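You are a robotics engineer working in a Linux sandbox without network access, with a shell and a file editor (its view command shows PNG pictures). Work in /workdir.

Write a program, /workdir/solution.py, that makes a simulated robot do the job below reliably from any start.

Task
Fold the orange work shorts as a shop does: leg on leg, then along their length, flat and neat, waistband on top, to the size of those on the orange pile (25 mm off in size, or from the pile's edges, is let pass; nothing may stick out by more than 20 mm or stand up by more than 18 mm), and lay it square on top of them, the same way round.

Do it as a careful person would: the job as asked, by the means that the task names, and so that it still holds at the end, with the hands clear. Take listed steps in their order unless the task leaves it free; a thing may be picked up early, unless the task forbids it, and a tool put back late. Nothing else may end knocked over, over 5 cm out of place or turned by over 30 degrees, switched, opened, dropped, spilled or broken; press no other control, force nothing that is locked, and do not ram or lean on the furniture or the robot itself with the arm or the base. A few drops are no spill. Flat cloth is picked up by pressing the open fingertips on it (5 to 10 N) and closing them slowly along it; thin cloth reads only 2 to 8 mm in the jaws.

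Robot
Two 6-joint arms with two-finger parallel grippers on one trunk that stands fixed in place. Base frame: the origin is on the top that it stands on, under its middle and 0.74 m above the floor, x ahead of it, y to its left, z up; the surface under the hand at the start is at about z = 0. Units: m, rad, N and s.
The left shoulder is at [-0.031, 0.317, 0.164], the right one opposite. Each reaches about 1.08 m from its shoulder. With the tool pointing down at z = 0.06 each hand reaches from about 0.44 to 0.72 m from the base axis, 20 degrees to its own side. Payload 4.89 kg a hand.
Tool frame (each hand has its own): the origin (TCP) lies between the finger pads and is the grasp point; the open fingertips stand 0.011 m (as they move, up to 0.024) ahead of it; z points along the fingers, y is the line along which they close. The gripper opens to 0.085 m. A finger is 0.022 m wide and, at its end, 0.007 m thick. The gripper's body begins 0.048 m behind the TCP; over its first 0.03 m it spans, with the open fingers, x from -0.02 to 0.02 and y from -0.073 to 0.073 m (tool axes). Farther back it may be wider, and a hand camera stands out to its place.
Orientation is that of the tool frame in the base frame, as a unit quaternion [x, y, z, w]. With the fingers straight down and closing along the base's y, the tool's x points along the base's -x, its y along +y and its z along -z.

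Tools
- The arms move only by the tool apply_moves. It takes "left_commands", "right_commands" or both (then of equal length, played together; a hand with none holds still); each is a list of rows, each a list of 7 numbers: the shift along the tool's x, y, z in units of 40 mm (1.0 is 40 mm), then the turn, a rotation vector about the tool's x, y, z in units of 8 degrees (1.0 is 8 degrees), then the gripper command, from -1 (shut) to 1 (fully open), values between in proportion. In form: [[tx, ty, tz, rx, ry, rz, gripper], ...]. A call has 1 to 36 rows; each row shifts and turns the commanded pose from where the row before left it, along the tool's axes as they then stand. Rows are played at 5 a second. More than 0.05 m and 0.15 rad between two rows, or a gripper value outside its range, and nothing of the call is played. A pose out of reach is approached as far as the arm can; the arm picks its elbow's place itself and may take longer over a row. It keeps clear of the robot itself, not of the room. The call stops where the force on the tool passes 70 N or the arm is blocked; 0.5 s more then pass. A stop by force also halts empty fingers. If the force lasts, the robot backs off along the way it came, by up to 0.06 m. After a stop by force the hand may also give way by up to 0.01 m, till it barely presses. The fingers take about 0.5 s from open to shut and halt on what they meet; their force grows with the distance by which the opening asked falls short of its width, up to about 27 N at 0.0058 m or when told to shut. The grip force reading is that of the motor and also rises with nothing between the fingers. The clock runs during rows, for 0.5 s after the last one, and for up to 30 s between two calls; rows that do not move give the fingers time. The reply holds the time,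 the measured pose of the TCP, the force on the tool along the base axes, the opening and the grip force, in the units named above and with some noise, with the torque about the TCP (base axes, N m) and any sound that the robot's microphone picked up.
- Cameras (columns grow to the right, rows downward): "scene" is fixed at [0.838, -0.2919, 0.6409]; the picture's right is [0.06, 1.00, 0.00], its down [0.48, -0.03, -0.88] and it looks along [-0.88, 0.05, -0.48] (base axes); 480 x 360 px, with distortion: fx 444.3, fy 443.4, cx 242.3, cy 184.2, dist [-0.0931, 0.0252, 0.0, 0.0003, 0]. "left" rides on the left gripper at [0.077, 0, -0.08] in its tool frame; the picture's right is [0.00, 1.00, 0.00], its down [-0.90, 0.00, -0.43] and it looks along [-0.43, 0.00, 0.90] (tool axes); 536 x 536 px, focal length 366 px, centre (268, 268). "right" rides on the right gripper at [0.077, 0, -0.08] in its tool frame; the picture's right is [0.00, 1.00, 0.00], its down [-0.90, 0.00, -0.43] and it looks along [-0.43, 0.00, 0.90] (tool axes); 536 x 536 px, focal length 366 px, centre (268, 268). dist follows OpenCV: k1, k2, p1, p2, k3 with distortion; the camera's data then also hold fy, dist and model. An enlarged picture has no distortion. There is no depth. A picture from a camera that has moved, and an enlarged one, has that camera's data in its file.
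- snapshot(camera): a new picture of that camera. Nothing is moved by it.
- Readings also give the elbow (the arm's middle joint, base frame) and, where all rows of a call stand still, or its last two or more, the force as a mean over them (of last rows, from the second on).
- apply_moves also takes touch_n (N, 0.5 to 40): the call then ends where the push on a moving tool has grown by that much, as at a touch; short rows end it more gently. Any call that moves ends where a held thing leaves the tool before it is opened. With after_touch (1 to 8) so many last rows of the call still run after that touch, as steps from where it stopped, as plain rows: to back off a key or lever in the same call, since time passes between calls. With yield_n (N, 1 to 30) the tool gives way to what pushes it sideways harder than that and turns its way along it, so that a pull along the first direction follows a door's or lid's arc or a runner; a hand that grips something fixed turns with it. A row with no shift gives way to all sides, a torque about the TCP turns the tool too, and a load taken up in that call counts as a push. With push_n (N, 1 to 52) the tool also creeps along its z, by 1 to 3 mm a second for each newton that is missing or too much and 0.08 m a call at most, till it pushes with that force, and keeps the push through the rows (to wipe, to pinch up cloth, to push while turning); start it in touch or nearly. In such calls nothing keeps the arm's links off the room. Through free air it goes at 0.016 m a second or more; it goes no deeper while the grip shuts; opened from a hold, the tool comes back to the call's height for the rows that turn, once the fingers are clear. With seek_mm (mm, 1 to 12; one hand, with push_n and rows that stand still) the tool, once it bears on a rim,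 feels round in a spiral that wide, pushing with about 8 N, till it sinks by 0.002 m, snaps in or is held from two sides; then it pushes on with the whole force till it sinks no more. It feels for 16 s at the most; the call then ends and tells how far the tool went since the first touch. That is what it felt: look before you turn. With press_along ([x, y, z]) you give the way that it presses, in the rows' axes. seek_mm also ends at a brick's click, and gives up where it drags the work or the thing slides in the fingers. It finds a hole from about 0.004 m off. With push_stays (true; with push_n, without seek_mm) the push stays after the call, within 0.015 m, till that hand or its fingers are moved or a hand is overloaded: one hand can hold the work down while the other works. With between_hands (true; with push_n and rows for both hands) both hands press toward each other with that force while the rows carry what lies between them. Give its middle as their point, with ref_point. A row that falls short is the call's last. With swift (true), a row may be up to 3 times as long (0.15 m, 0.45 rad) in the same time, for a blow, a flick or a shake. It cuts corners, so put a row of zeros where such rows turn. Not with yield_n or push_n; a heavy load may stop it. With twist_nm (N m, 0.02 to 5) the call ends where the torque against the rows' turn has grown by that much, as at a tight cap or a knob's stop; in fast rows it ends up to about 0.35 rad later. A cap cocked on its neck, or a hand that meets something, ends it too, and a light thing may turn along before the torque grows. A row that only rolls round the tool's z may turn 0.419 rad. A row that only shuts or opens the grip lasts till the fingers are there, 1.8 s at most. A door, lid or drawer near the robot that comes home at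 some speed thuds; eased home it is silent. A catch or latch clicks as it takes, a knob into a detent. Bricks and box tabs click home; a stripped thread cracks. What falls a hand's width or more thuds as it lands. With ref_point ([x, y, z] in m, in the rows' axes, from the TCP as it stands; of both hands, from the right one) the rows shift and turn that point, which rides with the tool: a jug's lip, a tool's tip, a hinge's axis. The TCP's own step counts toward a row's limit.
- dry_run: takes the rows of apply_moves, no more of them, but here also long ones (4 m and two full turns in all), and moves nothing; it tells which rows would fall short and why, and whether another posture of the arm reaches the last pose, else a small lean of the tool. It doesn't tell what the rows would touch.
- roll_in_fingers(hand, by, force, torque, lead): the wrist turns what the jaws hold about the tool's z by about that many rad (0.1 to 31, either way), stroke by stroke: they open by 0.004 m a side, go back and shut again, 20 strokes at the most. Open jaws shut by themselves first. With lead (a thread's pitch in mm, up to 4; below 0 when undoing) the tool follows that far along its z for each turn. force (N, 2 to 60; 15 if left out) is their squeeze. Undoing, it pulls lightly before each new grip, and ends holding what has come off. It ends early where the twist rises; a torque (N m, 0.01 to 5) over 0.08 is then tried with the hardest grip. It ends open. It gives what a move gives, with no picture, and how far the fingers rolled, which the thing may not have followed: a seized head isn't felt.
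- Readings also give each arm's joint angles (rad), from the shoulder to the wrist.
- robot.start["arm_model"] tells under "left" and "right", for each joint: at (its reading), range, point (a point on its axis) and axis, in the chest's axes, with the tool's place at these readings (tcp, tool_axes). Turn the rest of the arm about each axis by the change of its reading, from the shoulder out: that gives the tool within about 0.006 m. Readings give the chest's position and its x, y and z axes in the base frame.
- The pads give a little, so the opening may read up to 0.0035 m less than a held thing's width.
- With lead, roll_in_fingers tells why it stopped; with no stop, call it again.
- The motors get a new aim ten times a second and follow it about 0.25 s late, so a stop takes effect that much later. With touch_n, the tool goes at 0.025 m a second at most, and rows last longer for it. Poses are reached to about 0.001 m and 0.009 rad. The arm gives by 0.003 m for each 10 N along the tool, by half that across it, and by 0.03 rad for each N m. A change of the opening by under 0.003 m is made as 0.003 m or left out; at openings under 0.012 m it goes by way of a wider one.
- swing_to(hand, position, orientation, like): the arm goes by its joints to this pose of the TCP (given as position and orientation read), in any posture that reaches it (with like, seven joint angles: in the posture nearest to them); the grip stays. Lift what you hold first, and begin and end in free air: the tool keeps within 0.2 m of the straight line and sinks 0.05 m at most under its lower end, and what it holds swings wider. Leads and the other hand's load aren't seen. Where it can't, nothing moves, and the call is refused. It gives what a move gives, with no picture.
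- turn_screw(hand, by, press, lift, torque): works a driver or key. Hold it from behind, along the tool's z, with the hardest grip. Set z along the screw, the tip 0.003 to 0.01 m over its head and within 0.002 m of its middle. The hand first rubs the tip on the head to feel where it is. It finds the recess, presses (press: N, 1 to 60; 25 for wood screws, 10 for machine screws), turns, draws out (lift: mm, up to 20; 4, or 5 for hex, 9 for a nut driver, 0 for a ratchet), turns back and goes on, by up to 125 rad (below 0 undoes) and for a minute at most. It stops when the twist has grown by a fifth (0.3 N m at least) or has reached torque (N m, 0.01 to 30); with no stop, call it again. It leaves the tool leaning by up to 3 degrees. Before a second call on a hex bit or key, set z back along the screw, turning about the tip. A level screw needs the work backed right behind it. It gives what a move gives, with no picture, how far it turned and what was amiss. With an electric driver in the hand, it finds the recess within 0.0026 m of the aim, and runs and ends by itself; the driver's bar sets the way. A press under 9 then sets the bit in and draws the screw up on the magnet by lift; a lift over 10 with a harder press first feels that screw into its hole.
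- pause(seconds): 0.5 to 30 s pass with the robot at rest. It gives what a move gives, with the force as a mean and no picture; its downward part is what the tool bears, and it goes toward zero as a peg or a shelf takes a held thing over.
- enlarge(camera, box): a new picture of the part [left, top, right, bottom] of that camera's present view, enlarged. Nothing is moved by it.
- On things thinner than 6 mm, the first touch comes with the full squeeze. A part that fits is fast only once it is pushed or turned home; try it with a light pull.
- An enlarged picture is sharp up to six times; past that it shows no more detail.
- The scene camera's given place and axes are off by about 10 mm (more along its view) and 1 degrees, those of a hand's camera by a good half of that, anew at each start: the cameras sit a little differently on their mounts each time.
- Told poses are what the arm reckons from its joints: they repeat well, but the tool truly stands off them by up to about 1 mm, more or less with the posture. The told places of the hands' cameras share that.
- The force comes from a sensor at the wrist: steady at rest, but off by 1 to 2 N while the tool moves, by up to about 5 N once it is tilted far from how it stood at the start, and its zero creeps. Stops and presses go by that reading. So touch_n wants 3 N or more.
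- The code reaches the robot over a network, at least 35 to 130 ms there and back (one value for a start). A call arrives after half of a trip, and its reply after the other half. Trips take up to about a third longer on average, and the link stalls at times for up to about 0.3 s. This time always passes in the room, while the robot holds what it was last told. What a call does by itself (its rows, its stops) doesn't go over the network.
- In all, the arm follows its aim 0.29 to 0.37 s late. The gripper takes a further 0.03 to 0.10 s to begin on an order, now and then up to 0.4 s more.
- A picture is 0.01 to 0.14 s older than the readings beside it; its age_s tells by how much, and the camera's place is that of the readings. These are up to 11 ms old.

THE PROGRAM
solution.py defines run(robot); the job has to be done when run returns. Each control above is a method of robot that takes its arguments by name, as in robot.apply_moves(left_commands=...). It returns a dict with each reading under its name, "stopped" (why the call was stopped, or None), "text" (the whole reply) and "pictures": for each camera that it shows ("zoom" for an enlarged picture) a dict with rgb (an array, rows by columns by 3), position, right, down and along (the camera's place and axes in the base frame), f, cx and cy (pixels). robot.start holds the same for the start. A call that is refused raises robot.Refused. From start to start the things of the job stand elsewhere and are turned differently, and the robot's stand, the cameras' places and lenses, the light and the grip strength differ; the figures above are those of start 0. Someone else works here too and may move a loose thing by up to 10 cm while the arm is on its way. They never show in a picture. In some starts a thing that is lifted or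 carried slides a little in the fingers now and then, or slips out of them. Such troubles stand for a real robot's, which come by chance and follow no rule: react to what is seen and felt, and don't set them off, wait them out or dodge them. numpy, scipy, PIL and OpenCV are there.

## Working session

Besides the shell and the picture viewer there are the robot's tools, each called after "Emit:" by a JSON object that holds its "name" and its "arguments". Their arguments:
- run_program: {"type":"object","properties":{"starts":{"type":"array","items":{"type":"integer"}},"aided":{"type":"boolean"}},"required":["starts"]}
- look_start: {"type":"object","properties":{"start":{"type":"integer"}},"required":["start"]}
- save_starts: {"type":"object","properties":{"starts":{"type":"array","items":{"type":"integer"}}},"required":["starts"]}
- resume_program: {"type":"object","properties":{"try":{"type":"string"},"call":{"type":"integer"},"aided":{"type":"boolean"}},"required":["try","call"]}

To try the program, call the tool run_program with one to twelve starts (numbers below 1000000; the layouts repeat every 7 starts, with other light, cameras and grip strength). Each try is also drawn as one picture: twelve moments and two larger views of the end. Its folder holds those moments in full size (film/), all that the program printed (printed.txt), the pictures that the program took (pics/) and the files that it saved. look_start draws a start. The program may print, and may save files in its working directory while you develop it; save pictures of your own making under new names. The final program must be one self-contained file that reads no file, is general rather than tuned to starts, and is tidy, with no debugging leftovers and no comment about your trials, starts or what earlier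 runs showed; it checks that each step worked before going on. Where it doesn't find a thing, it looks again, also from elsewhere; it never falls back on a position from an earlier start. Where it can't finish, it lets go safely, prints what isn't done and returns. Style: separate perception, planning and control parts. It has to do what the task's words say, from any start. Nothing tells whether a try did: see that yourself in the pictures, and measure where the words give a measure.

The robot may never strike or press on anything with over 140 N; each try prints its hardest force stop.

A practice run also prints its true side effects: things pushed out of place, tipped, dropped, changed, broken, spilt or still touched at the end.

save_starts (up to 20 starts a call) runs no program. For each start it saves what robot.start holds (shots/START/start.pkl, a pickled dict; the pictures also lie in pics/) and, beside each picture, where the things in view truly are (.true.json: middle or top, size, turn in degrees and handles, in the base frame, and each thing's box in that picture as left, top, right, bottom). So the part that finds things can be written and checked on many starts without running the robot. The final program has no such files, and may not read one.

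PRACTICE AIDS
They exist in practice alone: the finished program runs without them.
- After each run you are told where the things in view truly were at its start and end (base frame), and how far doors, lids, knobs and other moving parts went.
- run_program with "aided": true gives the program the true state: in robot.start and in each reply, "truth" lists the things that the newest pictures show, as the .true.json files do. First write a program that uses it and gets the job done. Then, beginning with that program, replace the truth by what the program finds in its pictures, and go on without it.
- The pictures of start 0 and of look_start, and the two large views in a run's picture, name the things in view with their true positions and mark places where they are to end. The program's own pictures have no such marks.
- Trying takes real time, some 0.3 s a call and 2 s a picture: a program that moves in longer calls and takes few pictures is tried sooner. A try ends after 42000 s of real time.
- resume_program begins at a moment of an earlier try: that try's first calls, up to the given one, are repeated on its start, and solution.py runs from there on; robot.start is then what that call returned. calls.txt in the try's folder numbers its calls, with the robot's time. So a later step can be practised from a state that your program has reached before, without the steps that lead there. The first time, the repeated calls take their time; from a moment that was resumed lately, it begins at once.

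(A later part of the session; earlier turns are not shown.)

```bash
cd /workdir && cat dev/m/a_head.py dev/m/b_see.py
```

```text
"""Folds a pair of shorts as a shop does and lays them on the pile.

The shorts are untangled by their hem corners, laid flat by the waistband, folded leg on leg and then across.
Only the right arm reaches the pile, so it is slid between the arms for the laying and then back to its place.

Lengths are in metres and angles in degrees, in the base frame.
"""
import copy
from collections import namedtuple

import cv2
import numpy as np
from scipy import ndimage
from scipy.optimize import least_squares
from scipy.spatial.transform import Rotation

HANDS = ('left', 'right')
SIDE = {'left': 1, 'right': -1}
OTHER = {'left': 'right', 'right': 'left'}
OPEN = 0.085


class Mishap(Exception):
    """A step did not work, but the job can be taken up again."""


class Stuck(Exception):
    """The job cannot go on."""


# ---------------------------------------------------------------------------------------------------------------------
# Geometry
# ---------------------------------------------------------------------------------------------------------------------

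def unit(vector):
    vector = np.asarray(vector, float)
    return vector / max(np.linalg.norm(vector), 1e-9)


def bearing(vector):
    return float(np.degrees(np.arctan2(vector[1], vector[0])))


def heading(degrees):
    return np.array([np.cos(np.radians(degrees)), np.sin(np.radians(degrees))])


def left_of(vector):
    return np.array([-vector[1], vector[0]])


def wrap(degrees, period=360):
    return (degrees + period / 2) % period - period / 2


def resample(path, marks, moments):
    return np.stack([np.interp(moments, marks, column) for column in np.transpose(path)], 1)


def outline(*parts):
    """Points a centimetre apart on the line through these corners."""
    corners = np.concatenate(parts)
    run = np.r_[0, np.cumsum(np.linalg.norm(np.diff(corners, axis=0), axis=1))]
    return resample(corners, run, np.arange(0, run[-1], 0.01))


def tip_length(gap):
    """How far the fingertips stand ahead of the TCP at this opening."""
    return 0.024 - 0.0571 * (1 - np.sqrt(1 - (gap / 2 / 0.0571 - 0.109) ** 2))


class Frame:
    """Where a pair of shorts lies: u runs across from the centre seam, v from the waist edge toward the hems."""

    def __init__(self, origin, angle):
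        self.origin, self.angle = np.array(origin, float), float(angle)
        self.v = heading(angle)
        self.u = left_of(self.v)

    def at(self, uv):
        return self.origin + np.asarray(uv, float) @ np.array([self.u, self.v])

    def own(self, xy):
        return (np.asarray(xy, float) - self.origin) @ np.array([self.u, self.v]).T


# The garment in its own (u, v): the side seam when it lies flat, and the outline when it is folded.
SEAM = np.array([(0.181, 0), (0.183, 0.036), (0.211, 0.086), (0.242, 0.15), (0.263, 0.22), (0.271, 0.28),
                 (0.286, 0.32), (0.29, 0.48)])
CROTCH = 0.286
WAIST_SHAPE = outline(SEAM[3::-1] * (-1, 1), SEAM[:4])
BODY_SHAPE = outline(SEAM[6::-1] * (-1, 1), SEAM[:7])
FOLDED_SHAPE = outline([(0, 0.266), (0, 0), (0.19, 0), (0.19, 0.04), (0.205, 0.066), (0.284, 0.066), (0.3, 0.076),
                        (0.3, 0.226), (0.266, 0.266), (0, 0.266)])
FOLDED_SIZE = np.array([0.307, 0.268])
PILE_MIDDLE = np.array([0.154, 0.129])
FOLDED_THICKNESS = 0.016
PILE_HEIGHT = 0.032


def half_width(v):
    return np.interp(v, SEAM[:, 1], SEAM[:, 0])


def middle(folded):
    return folded.at(FOLDED_SIZE / 2)


def folded_about(xy, angle):
    """The frame of folded shorts that have their middle at `xy`."""
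    return Frame(xy - middle(Frame((0, 0), angle)), angle)


# ---------------------------------------------------------------------------------------------------------------------
# Perception
# ---------------------------------------------------------------------------------------------------------------------

CAMERA_PLACE = np.array([0.077, 0, -0.08])
CAMERA_AXES = np.array([[0, 1, 0], [-0.903, 0, -0.43], [-0.43, 0, 0.903]]).T


def orange(rgb):
    """Pixels of orange cloth: clearly redder than the bench, whatever the light's cast."""
    red, green, blue = np.log(cv2.GaussianBlur(rgb, (0, 0), 0.7).astype(np.float32) + 3).transpose(2, 0, 1)
    redness = red - green - 0.3 * (green - blue)
    plain = (redness < 0.3) & (red > np.log(50))
    return (redness > (np.median(redness[plain]) if plain.any() else 0.08) + 0.21) & (red > np.log(30))


class View:
    """One picture of a hand camera, with its place in the base frame."""

    def __init__(self, picture, hand, gap):
        self.rgb, self.hand, self.gap = picture['rgb'], hand, gap
        self.focal, self.centre = float(picture['f']), np.array([picture['cx'], picture['cy']], float)
        self.origin = np.array(picture['position'], float)
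        self.axes = np.array([picture['right'], picture['down'], picture['along']], float).T

    def corrected(self, error):
        """The same picture with the camera shifted and turned on its mount."""
        view = copy.copy(self)
        view.origin = self.origin + self.axes @ error[:3]
        view.axes = self.axes @ Rotation.from_rotvec(error[3:]).as_matrix()
        return view

    def pixels(self, points):
        local = (np.asarray(points, float) - self.origin) @ self.axes
        return self.centre + self.focal * local[..., :2] / np.maximum(local[..., 2:], 1e-3)

    def on_bench(self, pixels):
        flat = (np.asarray(pixels, float) - self.centre) / self.focal
        rays = np.concatenate([flat, np.ones_like(flat[..., :1])], -1) @ self.axes.T
        return self.origin - rays * self.origin[2] / rays[..., 2:]

    def clear(self):
        """Pixels that the hand's own fingers leave free."""
        mask = np.ones(self.rgb.shape[:2], np.uint8)
        inner, tip = self.gap / 2 - 0.004, tip_length(self.gap) + 0.004
        sections = ((tip, inner, inner + 0.017), (tip - 0.035, inner, inner + 0.026), (-0.045, inner, 0.08))
        for sign in (-1, 1):
            for ends in zip(sections, sections[1:]):
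                box = np.array([(x, sign * y, z) for z, *ys in ends for y in ys for x in (-0.016, 0.016)])
                local = (box - CAMERA_PLACE) @ CAMERA_AXES
                corners = self.centre + self.focal * local[:, :2] / local[:, 2:]
                cv2.fillConvexPoly(mask, cv2.convexHull(corners.astype(np.int32)), 0)
        return mask


class Grid:
    """A level map of a part of the bench; rows run along x and columns along y."""

    def __init__(self, x0, x1, y0, y1, step):
        self.corner, self.step = np.array([x0, y0]), step
        self.x, self.y = np.meshgrid(np.arange(x0, x1, step), np.arange(y0, y1, step), indexing='ij')

    def sample(self, view, image, z=0.0):
        uv = (view.pixels(np.stack([self.x, self.y, np.full_like(self.x, z)], -1)) - 0.5).astype(np.float32)
        return cv2.remap(image, uv[..., 0], uv[..., 1], cv2.INTER_LINEAR)

    def xy(self, cells):
        return self.corner + self.step * np.asarray(cells, float)[..., ::-1]

    def cells(self, xy):
        return ((np.asarray(xy, float)[..., :2] - self.corner) / self.step)[..., ::-1]


BETWEEN_ARMS = Grid(-0.1, 0.6, -0.5, 0.56, 0.002)
RIGHT_WING = Grid(-0.2, 0.57, -1.04, 0.1, 0.002)


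def grain_matches(views):
    """Spots of the bench's grain that two views share: pairs of (the view's index, their pixels in it)."""
    grid = Grid(0.12, 0.55, -0.9, 0.55, 0.0015)
    half, reach = 14, 18
    maps, valid = [], []
    for view in views:
        flat = grid.sample(view, cv2.cvtColor(view.rgb, cv2.COLOR_RGB2GRAY).astype(np.float32))
        maps.append(cv2.GaussianBlur(flat, (0, 0), 1.0) - cv2.GaussianBlur(flat, (0, 0), 8))
        bare = view.clear() & ~cv2.dilate(orange(view.rgb).astype(np.uint8), np.ones((15, 15), np.uint8))
        inside = cv2.erode(grid.sample(view, bare * 255) // 255, np.ones((2 * half + 5,) * 2, np.uint8))
        border = half + reach + 1
        valid.append(np.pad(inside[border:-border, border:-border], border))

    def window(image, spot, radius):
        return image[spot[1] - radius:spot[1] + radius + 1, spot[0] - radius:spot[0] + radius + 1]

    def summit(before, top, after):
        return 0.5 * (before - after) / (before - 2 * top + after)

    matches = []
    for i, j in zip(*np.tril_indices(len(views), -1)):
        spots = cv2.goodFeaturesToTrack(maps[i], 40, 0.05, 20, mask=valid[i] & valid[j], blockSize=9)
        here, there = [], []
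        for spot in [] if spots is None else spots.reshape(-1, 2).astype(int):
            score = cv2.matchTemplate(window(maps[j], spot, half + reach), window(maps[i], spot, half),
                                      cv2.TM_CCOEFF_NORMED)
            _, best, _, (u, v) = cv2.minMaxLoc(score)
            if best > 0.8 and min(u, v) > 0 and max(u, v) < 2 * reach:
                here.append(spot)
                there.append(spot - reach + (u + summit(*score[v, u - 1:u + 2]), v + summit(*score[v - 1:v + 2, u])))
        if here:
            matches.append([(k, views[k].pixels(np.c_[grid.xy(cells), np.zeros(len(cells))]))
                            for k, cells in ((i, here), (j, there))])
    return matches


def mount_errors(views):
    """How each hand camera sits off its told place, such that all views agree about the bench's grain."""
    matches = grain_matches(views)
    likely = np.tile([0.004] * 3 + [0.008] * 3, 2)

    def errors(x):
        return dict(zip(HANDS, (x * likely).reshape(2, 6)))

    def misfit(x):
        true = [view.corrected(errors(x)[view.hand]) for view in views]
        gaps = [(true[i].on_bench(a) - true[j].on_bench(b))[:, :2].ravel() / 0.001 for (i, a), (j, b) in matches]
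        return np.concatenate(gaps + [x])

    return errors(least_squares(misfit, np.zeros(12), loss='soft_l1').x)


class Patch:
    """One piece of orange cloth, seen from above."""

    def __init__(self, mask, grid):
        self.grid = grid
        self.points = np.stack([grid.x[mask], grid.y[mask]], 1)
        self.area = len(self.points) * grid.step ** 2
        self.contour = max(cv2.findContours(mask.astype(np.uint8), cv2.RETR_EXTERNAL, cv2.CHAIN_APPROX_NONE)[0],
                           key=len)
        self.rim = grid.xy(self.contour[:, 0])
        self.field = grid.step * (ndimage.distance_transform_edt(~mask) - ndimage.distance_transform_edt(mask))

    def outside(self, xy):
        """How far these points lie outside the cloth (below 0 inside it)."""
        places = np.moveaxis(self.grid.cells(xy)[..., ::-1], -1, 0)
        return ndimage.map_coordinates(self.field, places, order=1, mode='nearest')

    def span(self, frame, u=None, v=None):
        """From where to where the cloth reaches on the line with this u, or with this v."""
        own = frame.own(self.points)
        line = own[np.abs(own[:, 0] - u) < 0.004, 1] if v is None else own[np.abs(own[:, 1] - v) < 0.004, 0]
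        return np.array([line.min(), line.max()]) if len(line) else np.zeros(2)

    def bounds(self, frame):
        """The least and the greatest (u, v) of the cloth."""
        own = frame.own(self.rim)
        return own.min(0), own.max(0)

    def fit(self, shape, angles):
        """The frame that lays `shape` best on the rim, and the share of the shape that it then meets."""
        guesses = []
        for angle in angles:
            frame = Frame((0, 0), angle)
            least, most = self.bounds(frame)
            ends = sorted((least[0] - shape[:, 0].min(), most[0] - shape[:, 0].max()))
            origins = np.array([frame.at((u, least[1] + v)) for u in np.arange(ends[0] - 0.03, ends[1] + 0.03, 0.01)
                                for v in (0.003, 0.015)])
            costs = np.minimum(np.abs(self.outside(origins[:, None] + frame.at(shape))), 0.02).mean(1)
            guesses.append((costs.min(), *origins[costs.argmin()], angle))

        def misfit(x):
            return self.outside(Frame(x[:2] - 1, x[2] * 300 - 360).at(shape))

        fits = [least_squares(misfit, (x + 1, y + 1, (angle + 360) / 300), loss='cauchy', f_scale=0.004,
                              diff_step=5e-4, max_nfev=25) for _, x, y, angle in sorted(guesses)[:4]]
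        best = min(fits, key=lambda fit: fit.cost)
        return Frame(best.x[:2] - 1, best.x[2] * 300 - 360), float(np.mean(np.abs(best.fun) < 0.008))

    def crotch(self, frame):
        """The v of the notch between the legs, or None."""
        hull = np.sort(cv2.convexHull(self.contour, returnPoints=False), axis=0)
        notches = cv2.convexityDefects(self.contour, hull)
        for _, _, deepest, depth in [] if notches is None else notches[:, 0]:
            u, v = frame.own(self.rim[deepest])
            if depth / 256 * self.grid.step > 0.1 and abs(u) < 0.07 and 0.2 < v < 0.36:
                return v
        return None


def patches(views, z, grid=BETWEEN_ARMS):
    """The pieces of cloth at height `z`, largest first: what looks orange in every view that shows it."""
    seen, bare = np.zeros((2, *grid.x.shape), bool)
    for view in views:
        layers = grid.sample(view, np.dstack([view.clear(), orange(view.rgb)]).astype(np.uint8) * 255, z)
        shown = layers[..., 0] == 255
        seen |= shown
        bare |= shown & (layers[..., 1] < 128)
    cloth = cv2.morphologyEx((seen & ~bare).astype(np.uint8), cv2.MORPH_OPEN, np.ones((3, 3), np.uint8))
    _, labels, stats, _ = cv2.connectedComponentsWithStats(cloth)
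    areas = stats[1:, cv2.CC_STAT_AREA] * grid.step ** 2
    return [Patch(labels == 1 + i, grid) for i in np.argsort(-areas) if areas[i] > 0.004]


def far_tip(patch, direction):
    """The outermost point along `direction`, and the way from it into the cloth."""
    reach = patch.points @ direction
    tip = patch.points[reach > reach.max() - 0.003].mean(0)
    near = patch.points[np.linalg.norm(patch.points - tip, axis=1) < 0.06]
    return tip, unit(near.mean(0) - tip)


def free_waist(patch, slack):
    """The frame of the shorts if the waistband lies open, at its full width and between the arms, else None."""
    frame, match = patch.fit(WAIST_SHAPE, [*range(-45, 46, 5), *range(135, 226, 5)])
    in_reach = 0.085 < frame.origin[0] < 0.54 and abs(frame.origin[1]) < 0.1
    lacks = [2 * half_width(0) - np.ptp(patch.span(frame, v=v)) for v in (0.009, 0.025)]
    if not in_reach or lacks[0] > 0.014 + slack or min(lacks) < -0.04:
        return None
    crotch = patch.crotch(frame)
    if crotch is None:
        return frame if match > 0.7 else None
    return frame if match > 0.5 and crotch > CROTCH - 0.03 else None


def lying_flat(patch):
    """The frame of shorts that lie with the waistband toward the robot, and by how much they miss their outline."""
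    frame, _ = patch.fit(BODY_SHAPE, range(-30, 31, 5))
    crotch = patch.crotch(frame)
    if crotch is None or np.linalg.norm(frame.origin - (0.1, 0)) > 0.05 or abs(frame.angle) > 10:
        return frame, np.inf
    lacks = [half_width(v) - patch.span(frame, v=v) * (-1, 1) for v in (0.025, 0.15, 0.22, 0.28, 0.34)]
    return frame, max(np.max(lacks), CROTCH - crotch)


def along_centre_fold(patch, rough):
    """The frame of shorts that lie leg on leg: u = 0 on the centre fold and v = 0 on the waist edge."""
    vs = np.linspace(0.03, 0.23, 8)
    slope, offset = np.polyfit(vs, [patch.span(rough, v=v)[0] for v in vs], 1)
    frame = Frame(rough.at((offset, 0)), bearing(rough.v + slope * rough.u))
    waist = np.mean([patch.span(frame, u=u)[0] for u in (0.03, 0.07, 0.11, 0.14)])
    return Frame(frame.at((0, waist)), frame.angle)


def legs_aligned(patch, frame):
    """Whether the outline is that of one half of the shorts."""
    excess = [patch.span(frame, v=v)[1] - half_width(v) for v in (0.15, 0.22, 0.28, 0.34)]
    least, most = patch.bounds(frame)
    return min(excess) > -0.025 and max(excess) < 0.035 and least[0] > -0.025 and abs(most[1] - SEAM[-1, 1]) < 0.04


def folded_to_size(patch, frame):
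    """Whether the outline is that of the shorts on the pile."""
    least, most = patch.bounds(frame)
    return np.all(np.abs(most - least - FOLDED_SIZE - (0.004, 0)) < (0.022, 0.018)) and least.min() > -0.018


def lies_square(patch, pile):
    """Whether the cloth keeps to the pile's edges and to its size."""
    least, most = patch.bounds(pile)
    return max(*-least, *(most - FOLDED_SIZE)) < 0.02 and max(most - least - FOLDED_SIZE) < 0.024


def mottling(view):
    """The fine pattern in a picture, evened out in contrast."""
    grey = np.log(view.rgb[..., :2].sum(2, dtype=np.float32) + 10)
    fine = cv2.GaussianBlur(grey, (0, 0), 0.7) - cv2.GaussianBlur(grey, (0, 0), 4)
    return fine / np.sqrt(cv2.GaussianBlur(fine ** 2, (0, 0), 3) + 1e-6)


def with_neighbours(scores):
    """Adds to each cell's score for each level the best way to it from all four sides; steps in height cost."""
    total = np.zeros_like(scores)
    for turn in range(4):
        way = np.zeros_like(np.rot90(scores, turn)[0])
        for line, summed in zip(np.rot90(scores, turn), np.rot90(total, turn)):
            way -= way.max(1, keepdims=True)
            way = line + np.maximum(np.maximum(way, ndimage.maximum_filter1d(way, 3) - 0.15), -4)
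            summed += way
    return total


def relief(views, grid, levels):
    """The height of the cloth in each cell: the level at which the views agree best about its mottling, else 0."""
    images = [np.float32(view.clear()[..., None] * np.dstack([mottling(view), orange(view.rgb), ~orange(view.rgb)]))
              for view in views]
    scores = []
    for z in levels:
        layers = [grid.sample(view, image, z) for view, image in zip(views, images)]
        pattern, cloth, bare = np.moveaxis(sum(layers), -1, 0)
        power = sum(layer[..., 0] ** 2 for layer in layers)
        shared, whole = (cv2.GaussianBlur(part, (0, 0), 0.003 / grid.step)
                         for part in (pattern ** 2 - power, np.maximum(cloth + bare - 1, 1) * power))
        scores.append(shared / (whole + 0.01) * (cloth > 1.9) * (bare < 0.5))
    scores = np.dstack(scores)
    best = with_neighbours(scores).argmax(2)
    sure = np.take_along_axis(scores, best[..., None], 2)[..., 0] > 0.15
    return ndimage.median_filter(levels[best] * sure, 5)


def bumps(views, xy):
    """The highest spots (x, y, z) of the shorts on the pile at `xy`, a fingertip's width apart and highest first."""
    grid = Grid(xy[0] - 0.18, xy[0] + 0.18, xy[1] - 0.2, xy[1] + 0.2, 0.0015)
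    heights = relief(views, grid, PILE_HEIGHT + np.arange(-0.005, 0.06, 0.0015))
    spots = []
    for _ in range(12):
        top = np.unravel_index(heights.argmax(), heights.shape)
        spots.append((grid.x[top], grid.y[top], heights[top]))
        heights[np.hypot(grid.x - grid.x[top], grid.y - grid.y[top]) < 0.03] = 0
    return np.array(spots)


def best_pile(views):
    """The frame of the piece that looks most like the pile, and how well it matches."""
    pieces = [patch for patch in patches(views, PILE_HEIGHT - 0.006, RIGHT_WING) if patch.area > 0.04]
    fits = [patch.fit(FOLDED_SHAPE, range(140, 221, 5)) for patch in pieces]
    return max(fits, key=lambda fit: fit[1], default=(None, 0.0))
```

```bash
cd /workdir && cat dev/m/c_plan.py
```

```text
# ---------------------------------------------------------------------------------------------------------------------
# Planning
# ---------------------------------------------------------------------------------------------------------------------

ARM_BASE = {hand: np.array([0.06, 0.42 * SIDE[hand]]) for hand in HANDS}
FOLDING_PLACE = Frame((0.235, 0.278), -90)
LANE_X = 0.345
EDGE_BITE = 0.026
ALL_PLIES = dict(z=0.001, thickness=0.0066)
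CROSS_FOLD = 0.251
WAIST_CREEP = np.array([0.008, 0.014])
HEM_TO_HEM = 0.7

# For a hanging length: x, y (toward the hand's own side), z and lean of the hand as it hangs, touches down and ends.
TRAILS = {0.3: [(0.35, 0.03, 0.46, 0), (0.36, 0.06, 0.35, 0), (0.41, 0.37, 0.14, 0)],
          0.52: [(0.33, 0.03, 0.68, 25), (0.35, 0.075, 0.56, 15), (0.41, 0.56, 0.2, 0)],
          HEM_TO_HEM: [(0.32, 0, 0.73, 35), (0.33, 0.14, 0.665, 25), (0.4, 0.72, 0.236, 0)]}

Grip = namedtuple('Grip', 'xy yaw gap z lean thickness', defaults=(0.0, (0, 0), 0.0))


def pose(xy=None, z=None, yaw=None, lean=None, gap=None):
    """A waypoint of the fingertips, [x, y, z, yaw, lean x, lean y, gap]; what is left out stays as it was.

    The fingers point down and the camera looks toward `yaw`; `lean` swings the fingers toward +x and +y.
    """
    parts = zip((xy, z, yaw, lean, gap), (2, 1, 1, 2, 1))
    return np.concatenate([np.full(n, np.nan) if part is None else np.ravel(part)[:n] for part, n in parts])


def abreast(x, y, z, half, **rest):
    """A waypoint for each hand, `half` to either side of (x, y)."""
    return {hand: pose((x, y + SIDE[hand] * half), z, **rest) for hand in HANDS}


def chain(*steps):
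    return {hand: [step[hand] for step in steps] for hand in steps[0]}


def inward_yaw(hand):
    return -90 * SIDE[hand]


def roomy(hand, xy, lean=(0, 0)):
    """The lean, changed as far as needed to keep the wrist off the bench's far wall and off the arm's own base."""
    lean = np.array(lean, float)
    if xy[0] > 0.5:
        lean[0] = max(lean[0], min(22, (xy[0] - 0.5) * 450))
    wrist = np.array(xy) - 0.27 * np.sin(np.radians(lean)) - ARM_BASE[hand]
    return lean - unit(wrist) * np.degrees(max(0, 0.285 - np.linalg.norm(wrist)) / 0.27)


def edge_grip(edge, inward, yaw, bite, **rest):
    """One finger beside the cloth's edge and the other `bite` inside it, so that all plies are taken."""
    gap = bite + 0.016
    return Grip(edge + (bite - gap / 2) * inward, yaw + wrap(bearing(inward) + 90 - yaw, 180), gap, **rest)


def tip_grip(hand, tip, inward):
    yaw = inward_yaw(hand) + wrap(bearing(inward) - inward_yaw(hand), 180)
    return Grip(tip + 0.022 * inward, yaw, 0.055)


def heap_grip(patch, aim):
    """The hand and the grip that take tangled shorts as near to `aim` as the fingers find cloth under them."""
    depth = -patch.outside(patch.points)
    inner = patch.points[depth >= min(0.033, depth.max())]
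    spot = inner[np.argmin(np.linalg.norm(inner - aim, axis=1))]
    hand = 'right' if spot[1] < 0.2 else 'left'
    return hand, Grip(spot, inward_yaw(hand), OPEN, 0.003 if patch.area < 0.07 else 0.0)


def above(hand, grip):
    return pose(grip.xy, grip.z + 0.062, grip.yaw, roomy(hand, grip.xy, grip.lean), grip.gap)


def closing(grip):
    """Down onto the cloth and slowly shut; a slight to and fro frees the plies from the bench."""
    down = [pose(z=grip.z + height) for height in (0.03, 0.01, 0, 0)]
    shut = [pose(grip.xy + 0.0015 * sway * heading(grip.yaw), gap=grip.gap * share)
            for share, sway in ((0.75, 1), (0.5, -1), (0.25, 1), (0, -1))]
    return down + shut + [pose(grip.xy)]


def opening(held, z, away, gap):
    """From the waypoint `held`: open at height `z`, draw the fingers out by `away` and back off along them."""
    xy, back = held[:2], -np.tan(np.radians(held[4:6]))
    return [pose(z=z + 0.004), pose(z=z, gap=gap / 2), pose(gap=gap), pose(), pose(xy + away / 2, z + 0.002),
            *(pose(xy + away + back * (rise - 0.01), z + rise) for rise in (0.01, 0.035, 0.06))]


def trail_paths(holder, xy, length):
    """One hand hangs up shorts of about this length and trails them to its side, their far end between the arms.

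    The other hand makes room and then comes back to look at that end.
    """
    side, watcher = SIDE[holder], OTHER[holder]
    course = resample(np.reshape(list(TRAILS.values()), (3, -1)), list(TRAILS), [length]).reshape(3, 4)
    lift = pose(0.4 * np.array(xy) + (0.2, 0.06 * side), 0.28 + 0.3 * max(0, xy[1] * side - 0.2), lean=(0, 0))
    trail = [pose((x, y * side), z, inward_yaw(holder), (0, -lean * side)) for x, y, z, lean in course]
    return {holder: [lift, *trail], watcher: [aside(watcher), pose(), pose(), pose((0.36, 0), 0.35)]}


def aside(hand):
    return pose((0.36, 0.35 * SIDE[hand]), 0.41, inward_yaw(hand), (0, 0), OPEN)


def hanging_length(hand_place, tip):
    """The length of cloth from a hand that trails it to its far end on the bench."""
    return np.linalg.norm(hand_place[:2] - tip) + 0.5 * hand_place[2]


def draw_in(holder, held, taken):
    """Both hands bring a trail that they hold by its ends, at `held` and `taken`, in over the bench."""
    y = 0.4 * SIDE[holder]
    return {holder: pose((0.42, y), 0.17),
            OTHER[holder]: pose((0.38, np.clip(taken[1] + 0.8 * (y - held[1]), -0.2, 0.2)), 0.14, lean=(0, 0))}


def dropping(z):
    return [pose(z=z + 0.025, gap=OPEN), pose(z=z + 0.045), pose(z=z + 0.075)]


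def hem_lift(holder):
    """From a trail whose far end the other hand has taken, to both hands level above the far side of the bench."""
    side = SIDE[holder]
    return {holder: [pose((0.4, 0.55 * side), 0.43), pose((0.49, 0.27 * side), 0.52, inward_yaw(holder))],
            OTHER[holder]: [pose((0.4, 0.02 * side), 0.28), pose((0.49, -0.27 * side), 0.52, 90 * side, (0, 0))]}


def hem_lay(half):
    """Lays shorts that hang by their hems with the waistband at the far side."""
    return chain(abreast(0.53, 0, 0.476, half), abreast(0.52, 0, 0.406, half), abreast(0.21, 0, 0.236, half),
                 abreast(0.17, 0, 0.176, 0.2))


def waist_grips(patch, frame):
    """An edge grip on each end of the waistband."""
    ends = np.clip(patch.span(frame, v=0.025), -0.185, 0.185)
    grips = {}
    for hand in HANDS:
        side = SIDE[hand] * np.sign(frame.u[1])
        yaw = 0 if frame.v[0] < 0 else -180 * SIDE[hand]
        grips[hand] = edge_grip(frame.at((ends[int(side > 0)], 0.027)), -side * frame.u, yaw, 0.022)
    return grips


def waist_lift(grips):
    """Hangs the shorts by the waistband, its ends bent toward the side that will lie below."""
    half = np.linalg.norm(grips['left'].xy - grips['right'].xy) / 2 - 0.015
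    return {hand: [pose(grip.xy - (0, 0.015 * SIDE[hand]), 0.1), pose((0.45, SIDE[hand] * half), 0.53, 0, (0, 0))]
            for hand, grip in grips.items()}


def waist_lay(half):
    """Draws the hanging shorts toward the robot while lowering them; at last the hands roll the band over."""
    high = chain(abreast(0.545, -0.005, 0.5, half), abreast(0.55, -0.005, 0.44, half),
                 abreast(0.33, -0.005, 0.245, half))
    return {hand: high[hand] + [pose((0.135, SIDE[hand] * half - 0.005), 0.016, -SIDE[hand] * 180,
                                     (0, 10 * SIDE[hand]))] for hand in HANDS}


def leg_fold(patch, frame):
    """Grips on the right side seam, and the arcs that carry it onto the left one."""
    grips, arcs = {}, {}
    for hand, v, yaw, lean, last_lean in (('right', 0.1, 180, -5, 28), ('left', 0.38, 0, 5, -30)):
        least, most = patch.span(frame, v=v)
        grips[hand] = edge_grip(frame.at((least, v)), frame.u, yaw, EDGE_BITE, z=-0.001, lean=(lean, 0))
        start, goal = frame.at((least + EDGE_BITE, v)), frame.at((most - EDGE_BITE + 0.006, v))
        height = 0.425 * np.linalg.norm(goal - start)
        arcs[hand] = [pose(start + (goal - start) * (1 - np.cos(t)) / 2, 0.014 + height * np.sin(t),
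                           lean=(lean, last_lean * t / np.pi)) for t in np.linspace(0, np.pi, 9)[1:]]
    return grips, arcs


def cross_fold_grips(patch, frame):
    """Grips at both ends of the line on which the legs are to fold under.

    The line slants a little, which swings the hems out to the width of the shorts on the pile.
    """
    slope = np.clip((FOLDED_SIZE[0] - patch.bounds(frame)[1][0]) / 0.4, 0, 0.06)
    hip = patch.span(frame, v=CROSS_FOLD)[1]
    return {hand: Grip(frame.at((u, CROSS_FOLD + slope * (u - hip / 2))), bearing(frame.u), 0.06, **ALL_PLIES)
            for hand, u in (('right', 0.028), ('left', hip - 0.025))}


def packet_grips(patch, frame):
    """Edge grips at both ends of the cross fold."""
    hip = patch.span(frame, v=patch.bounds(frame)[1][1] - 0.04)[1]
    return {hand: edge_grip(frame.at((u, patch.span(frame, u=u)[1])), -frame.v, 0, 0.043, **ALL_PLIES)
            for hand, u in (('left', 0.028), ('right', hip - 0.036))}


def hang_and_lay(grips, source, target, level, drag):
    """Two moves for shorts held on the cross fold: up and round, then down, from the frame `source` to `target`.

    The hands lead as they sink, so the legs come to lie below and the waistband on top.
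    """
    inner, outer = sorted(grips, key=lambda hand: source.own(grips[hand].xy)[0])
    start, line = (grips[inner].xy + grips[outer].xy) / 2, grips[outer].xy - grips[inner].xy
    half = np.linalg.norm(line) / 2 + 0.001
    first, turn = bearing(line), wrap(target.angle - source.angle)

    def bar(xy, z, share=1.0, tilt=0):
        angle = first + share * turn
        ends = {inner: -heading(angle), outer: heading(angle)}
        return {hand: pose(xy + half * end, z, angle, roomy(hand, xy + half * end, tilt * target.v - 3 * end))
                for hand, end in ends.items()}

    u, v = source.own(start) - WAIST_CREEP
    length = FOLDED_SIZE[1] + 0.008
    hang = target.at((u, v - length - drag + 0.03))
    up = chain({hand: pose(z=0.15) for hand in HANDS}, bar(start, 0.32, 0),
               bar(np.minimum((start + hang) / 2, (0.4, np.inf)), 0.34, 0.5), bar(hang, level + length + 0.03))
    down = chain(bar(target.at((u, v - length - drag)), level + length - 0.02),
                 bar(target.at((u, v - length / 2)), level + length / 2 + 0.015),
                 bar(target.at((u, v)), level + 0.02, tilt=-13))
    return up, down


def square_on(pile, packet, frame):
    """Where the frame of the folded shorts is to come, for them to lie in the middle of the pile."""
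    return Frame(pile.at(PILE_MIDDLE - np.mean(packet.bounds(frame), axis=0)), pile.angle)


def pat(hand, xy, z, yaw, lean=(0, 0), gap=0.02):
    return [pose(xy, z + 0.045, yaw, roomy(hand, xy, lean), gap), pose(z=z + 0.012), pose(z=z), pose(),
            pose(z=z + 0.045)]


def pats(hand, corners, z):
    """Presses the cloth flat along the line through these corners, with both fingertips on that line."""
    line = outline(corners)
    count = int(np.ceil(len(line) / 5.4))
    path = []
    for i in ((np.arange(count) + 0.5) * (len(line) - 1) / count).astype(int):
        along = bearing(line[min(i + 2, len(line) - 1)] - line[max(i - 1, 0)])
        path += pat(hand, line[i], z, inward_yaw(hand) / 2 + wrap(along + 90 - inward_yaw(hand) / 2, 180))
    return path


def band_end(u):
    return [(u, -0.002), (u, 0.044)]


def flat_pats(patch, frame):
    """Presses out the pleats that the fingers left in both ends of the waistband."""
    ends = dict(zip(('right', 'left'), patch.span(frame, v=0.025)))
    return {hand: pats(hand, frame.at(band_end(u - 0.009 * SIDE[hand])), 0) for hand, u in ends.items()}


def leg_fold_pats(patch, frame):
    """Presses the centre fold, leaning away from the robot's post at the waistband, and then the side seam."""
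    beside_post = [row for v in (0.018, 0.04) for row in pat('right', frame.at((0.007, v)), -0.001, 0, (-28, 0), 0.001)]
    seam = [(patch.span(frame, v=v)[1] - 0.012, v) for v in (0.01, 0.04, 0.09, 0.15)]
    return ({'right': beside_post + pats('right', frame.at([(0.009, 0.08), (0.009, CROSS_FOLD - 0.03)]), 0)},
            {'left': pats('left', frame.at([(seam[0][0], -0.002), *seam[1:]]), 0.001)})


def stack_pats(packet, frame, target):
    """Presses the folded shorts, once they lie at `target`: side seam, cross fold and centre fold."""
    end = packet.span(frame, v=0.025)[1] - 0.01
    hip = packet.span(frame, v=CROSS_FOLD - 0.03)[1] - 0.02
    fold = [(u, packet.span(frame, u=min(max(u, 0.03), hip - 0.02))[1] - 0.016) for u in (hip, 0.004)]
    lines = band_end(end), [(end + 0.01, 0.05), (0.23, 0.16), fold[0]], fold, [(0.008, fold[1][1]), (0.008, 0)]
    return {'right': [row for line in lines for row in pats('right', target.at(line), PILE_HEIGHT + 0.004)]}


def bump_pats(spots):
    """Presses these spots on the pile, one after the other from left to right."""
    in_turn = spots[np.argsort(-spots[:, 1]), :2]
    return {'right': [row for xy in in_turn for row in pat('right', xy, PILE_HEIGHT, 0, gap=0.014)]}


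def parking_place(packet):
    """Where the pile is to stand for the laying: beside the folded shorts and in reach of both hands."""
    return folded_about(np.array([LANE_X + 0.015, min(-0.14, packet.points[:, 1].min() - 0.2)]), 180)


def next_leg(pile, goal):
    """Where the next push is to leave the pile, or None at the goal. It passes the right arm's base in a lane."""
    (x, y), (goal_x, goal_y) = middle(pile), middle(goal)
    if abs(y - goal_y) < 0.03:
        return None if abs(x - goal_x) < 0.025 or min(x, goal_x) > LANE_X - 0.02 else goal
    if x < LANE_X - 0.03:
        return folded_about(np.array([LANE_X + 0.01, y + (LANE_X - x) * slant(pile)]), 180)
    lane_x = max(goal_x, LANE_X - 0.01)
    return folded_about(np.array([lane_x, goal_y + (lane_x - goal_x) * slant(goal)]), 180)


def slant(pile):
    """The drift along y for each metre along x while the pile is pushed from its own angle to square, or back."""
    return np.tan(np.radians(wrap(pile.angle - 180) / 2))


def push_paths(pile, goal):
    """The open fingers of the right hand go down beside the pile, push it to `goal` and rise: three paths."""
    shift = pile.own(middle(goal)) - FOLDED_SIZE / 2
    axis = np.argmax(np.abs(shift))
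    way = np.eye(2)[axis] * np.sign(shift[axis])
    contact = FOLDED_SIZE / 2 - way * (FOLDED_SIZE / 2 + 0.016)

    def at(share, back, z):
        frame = folded_about(middle(pile) + share * (middle(goal) - middle(pile)),
                             pile.angle + share * wrap(goal.angle - pile.angle))
        xy = frame.at(contact - back * way)
        lean = (8 if axis == 0 else 4) * (frame.at(way) - frame.origin)
        return pose(xy, z, wrap(frame.angle - 180) - 90 * (axis == 0), roomy('right', xy, lean), OPEN)

    return ([at(0, 0.02, z) for z in (0.2, 0.07, 0.03, 0.007)], [at(share, 0, 0.007) for share in np.linspace(0, 1, 6)],
            [pose(), pose(), at(1, 0.012, 0.01), at(1, 0.02, 0.04), at(1, 0.02, 0.1), pose(z=0.2)])


def clearing_grip(pieces, pile):
    """A grip of the left hand on shorts that lie untidily on or beside the pile."""
    points = np.concatenate([piece.points[piece.outside(piece.points) < -0.02] for piece in pieces])
    off_pile = np.max(np.abs(pile.own(points) - FOLDED_SIZE / 2) - FOLDED_SIZE / 2, axis=1) > 0.05
    points = points[off_pile & (points[:, 1] > -0.2) & (points[:, 0] > 0.15) & (points[:, 0] < 0.5)]
    if len(points):
        return Grip(points[np.argmin(np.linalg.norm(points - (0.36, 0.1), axis=1))], 0, OPEN, 0.002)
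    return Grip(middle(pile), 0, OPEN, PILE_HEIGHT + 0.003)


CLEARING_PATH = [pose(z=0.3), pose((0.32, 0), 0.73, -90, (0, -35)), pose((0.33, 0.14), 0.665, lean=(0, -25)),
                 pose((0.37, 0.27), 0.5, lean=(0, 0)), pose(z=0.1)]
```

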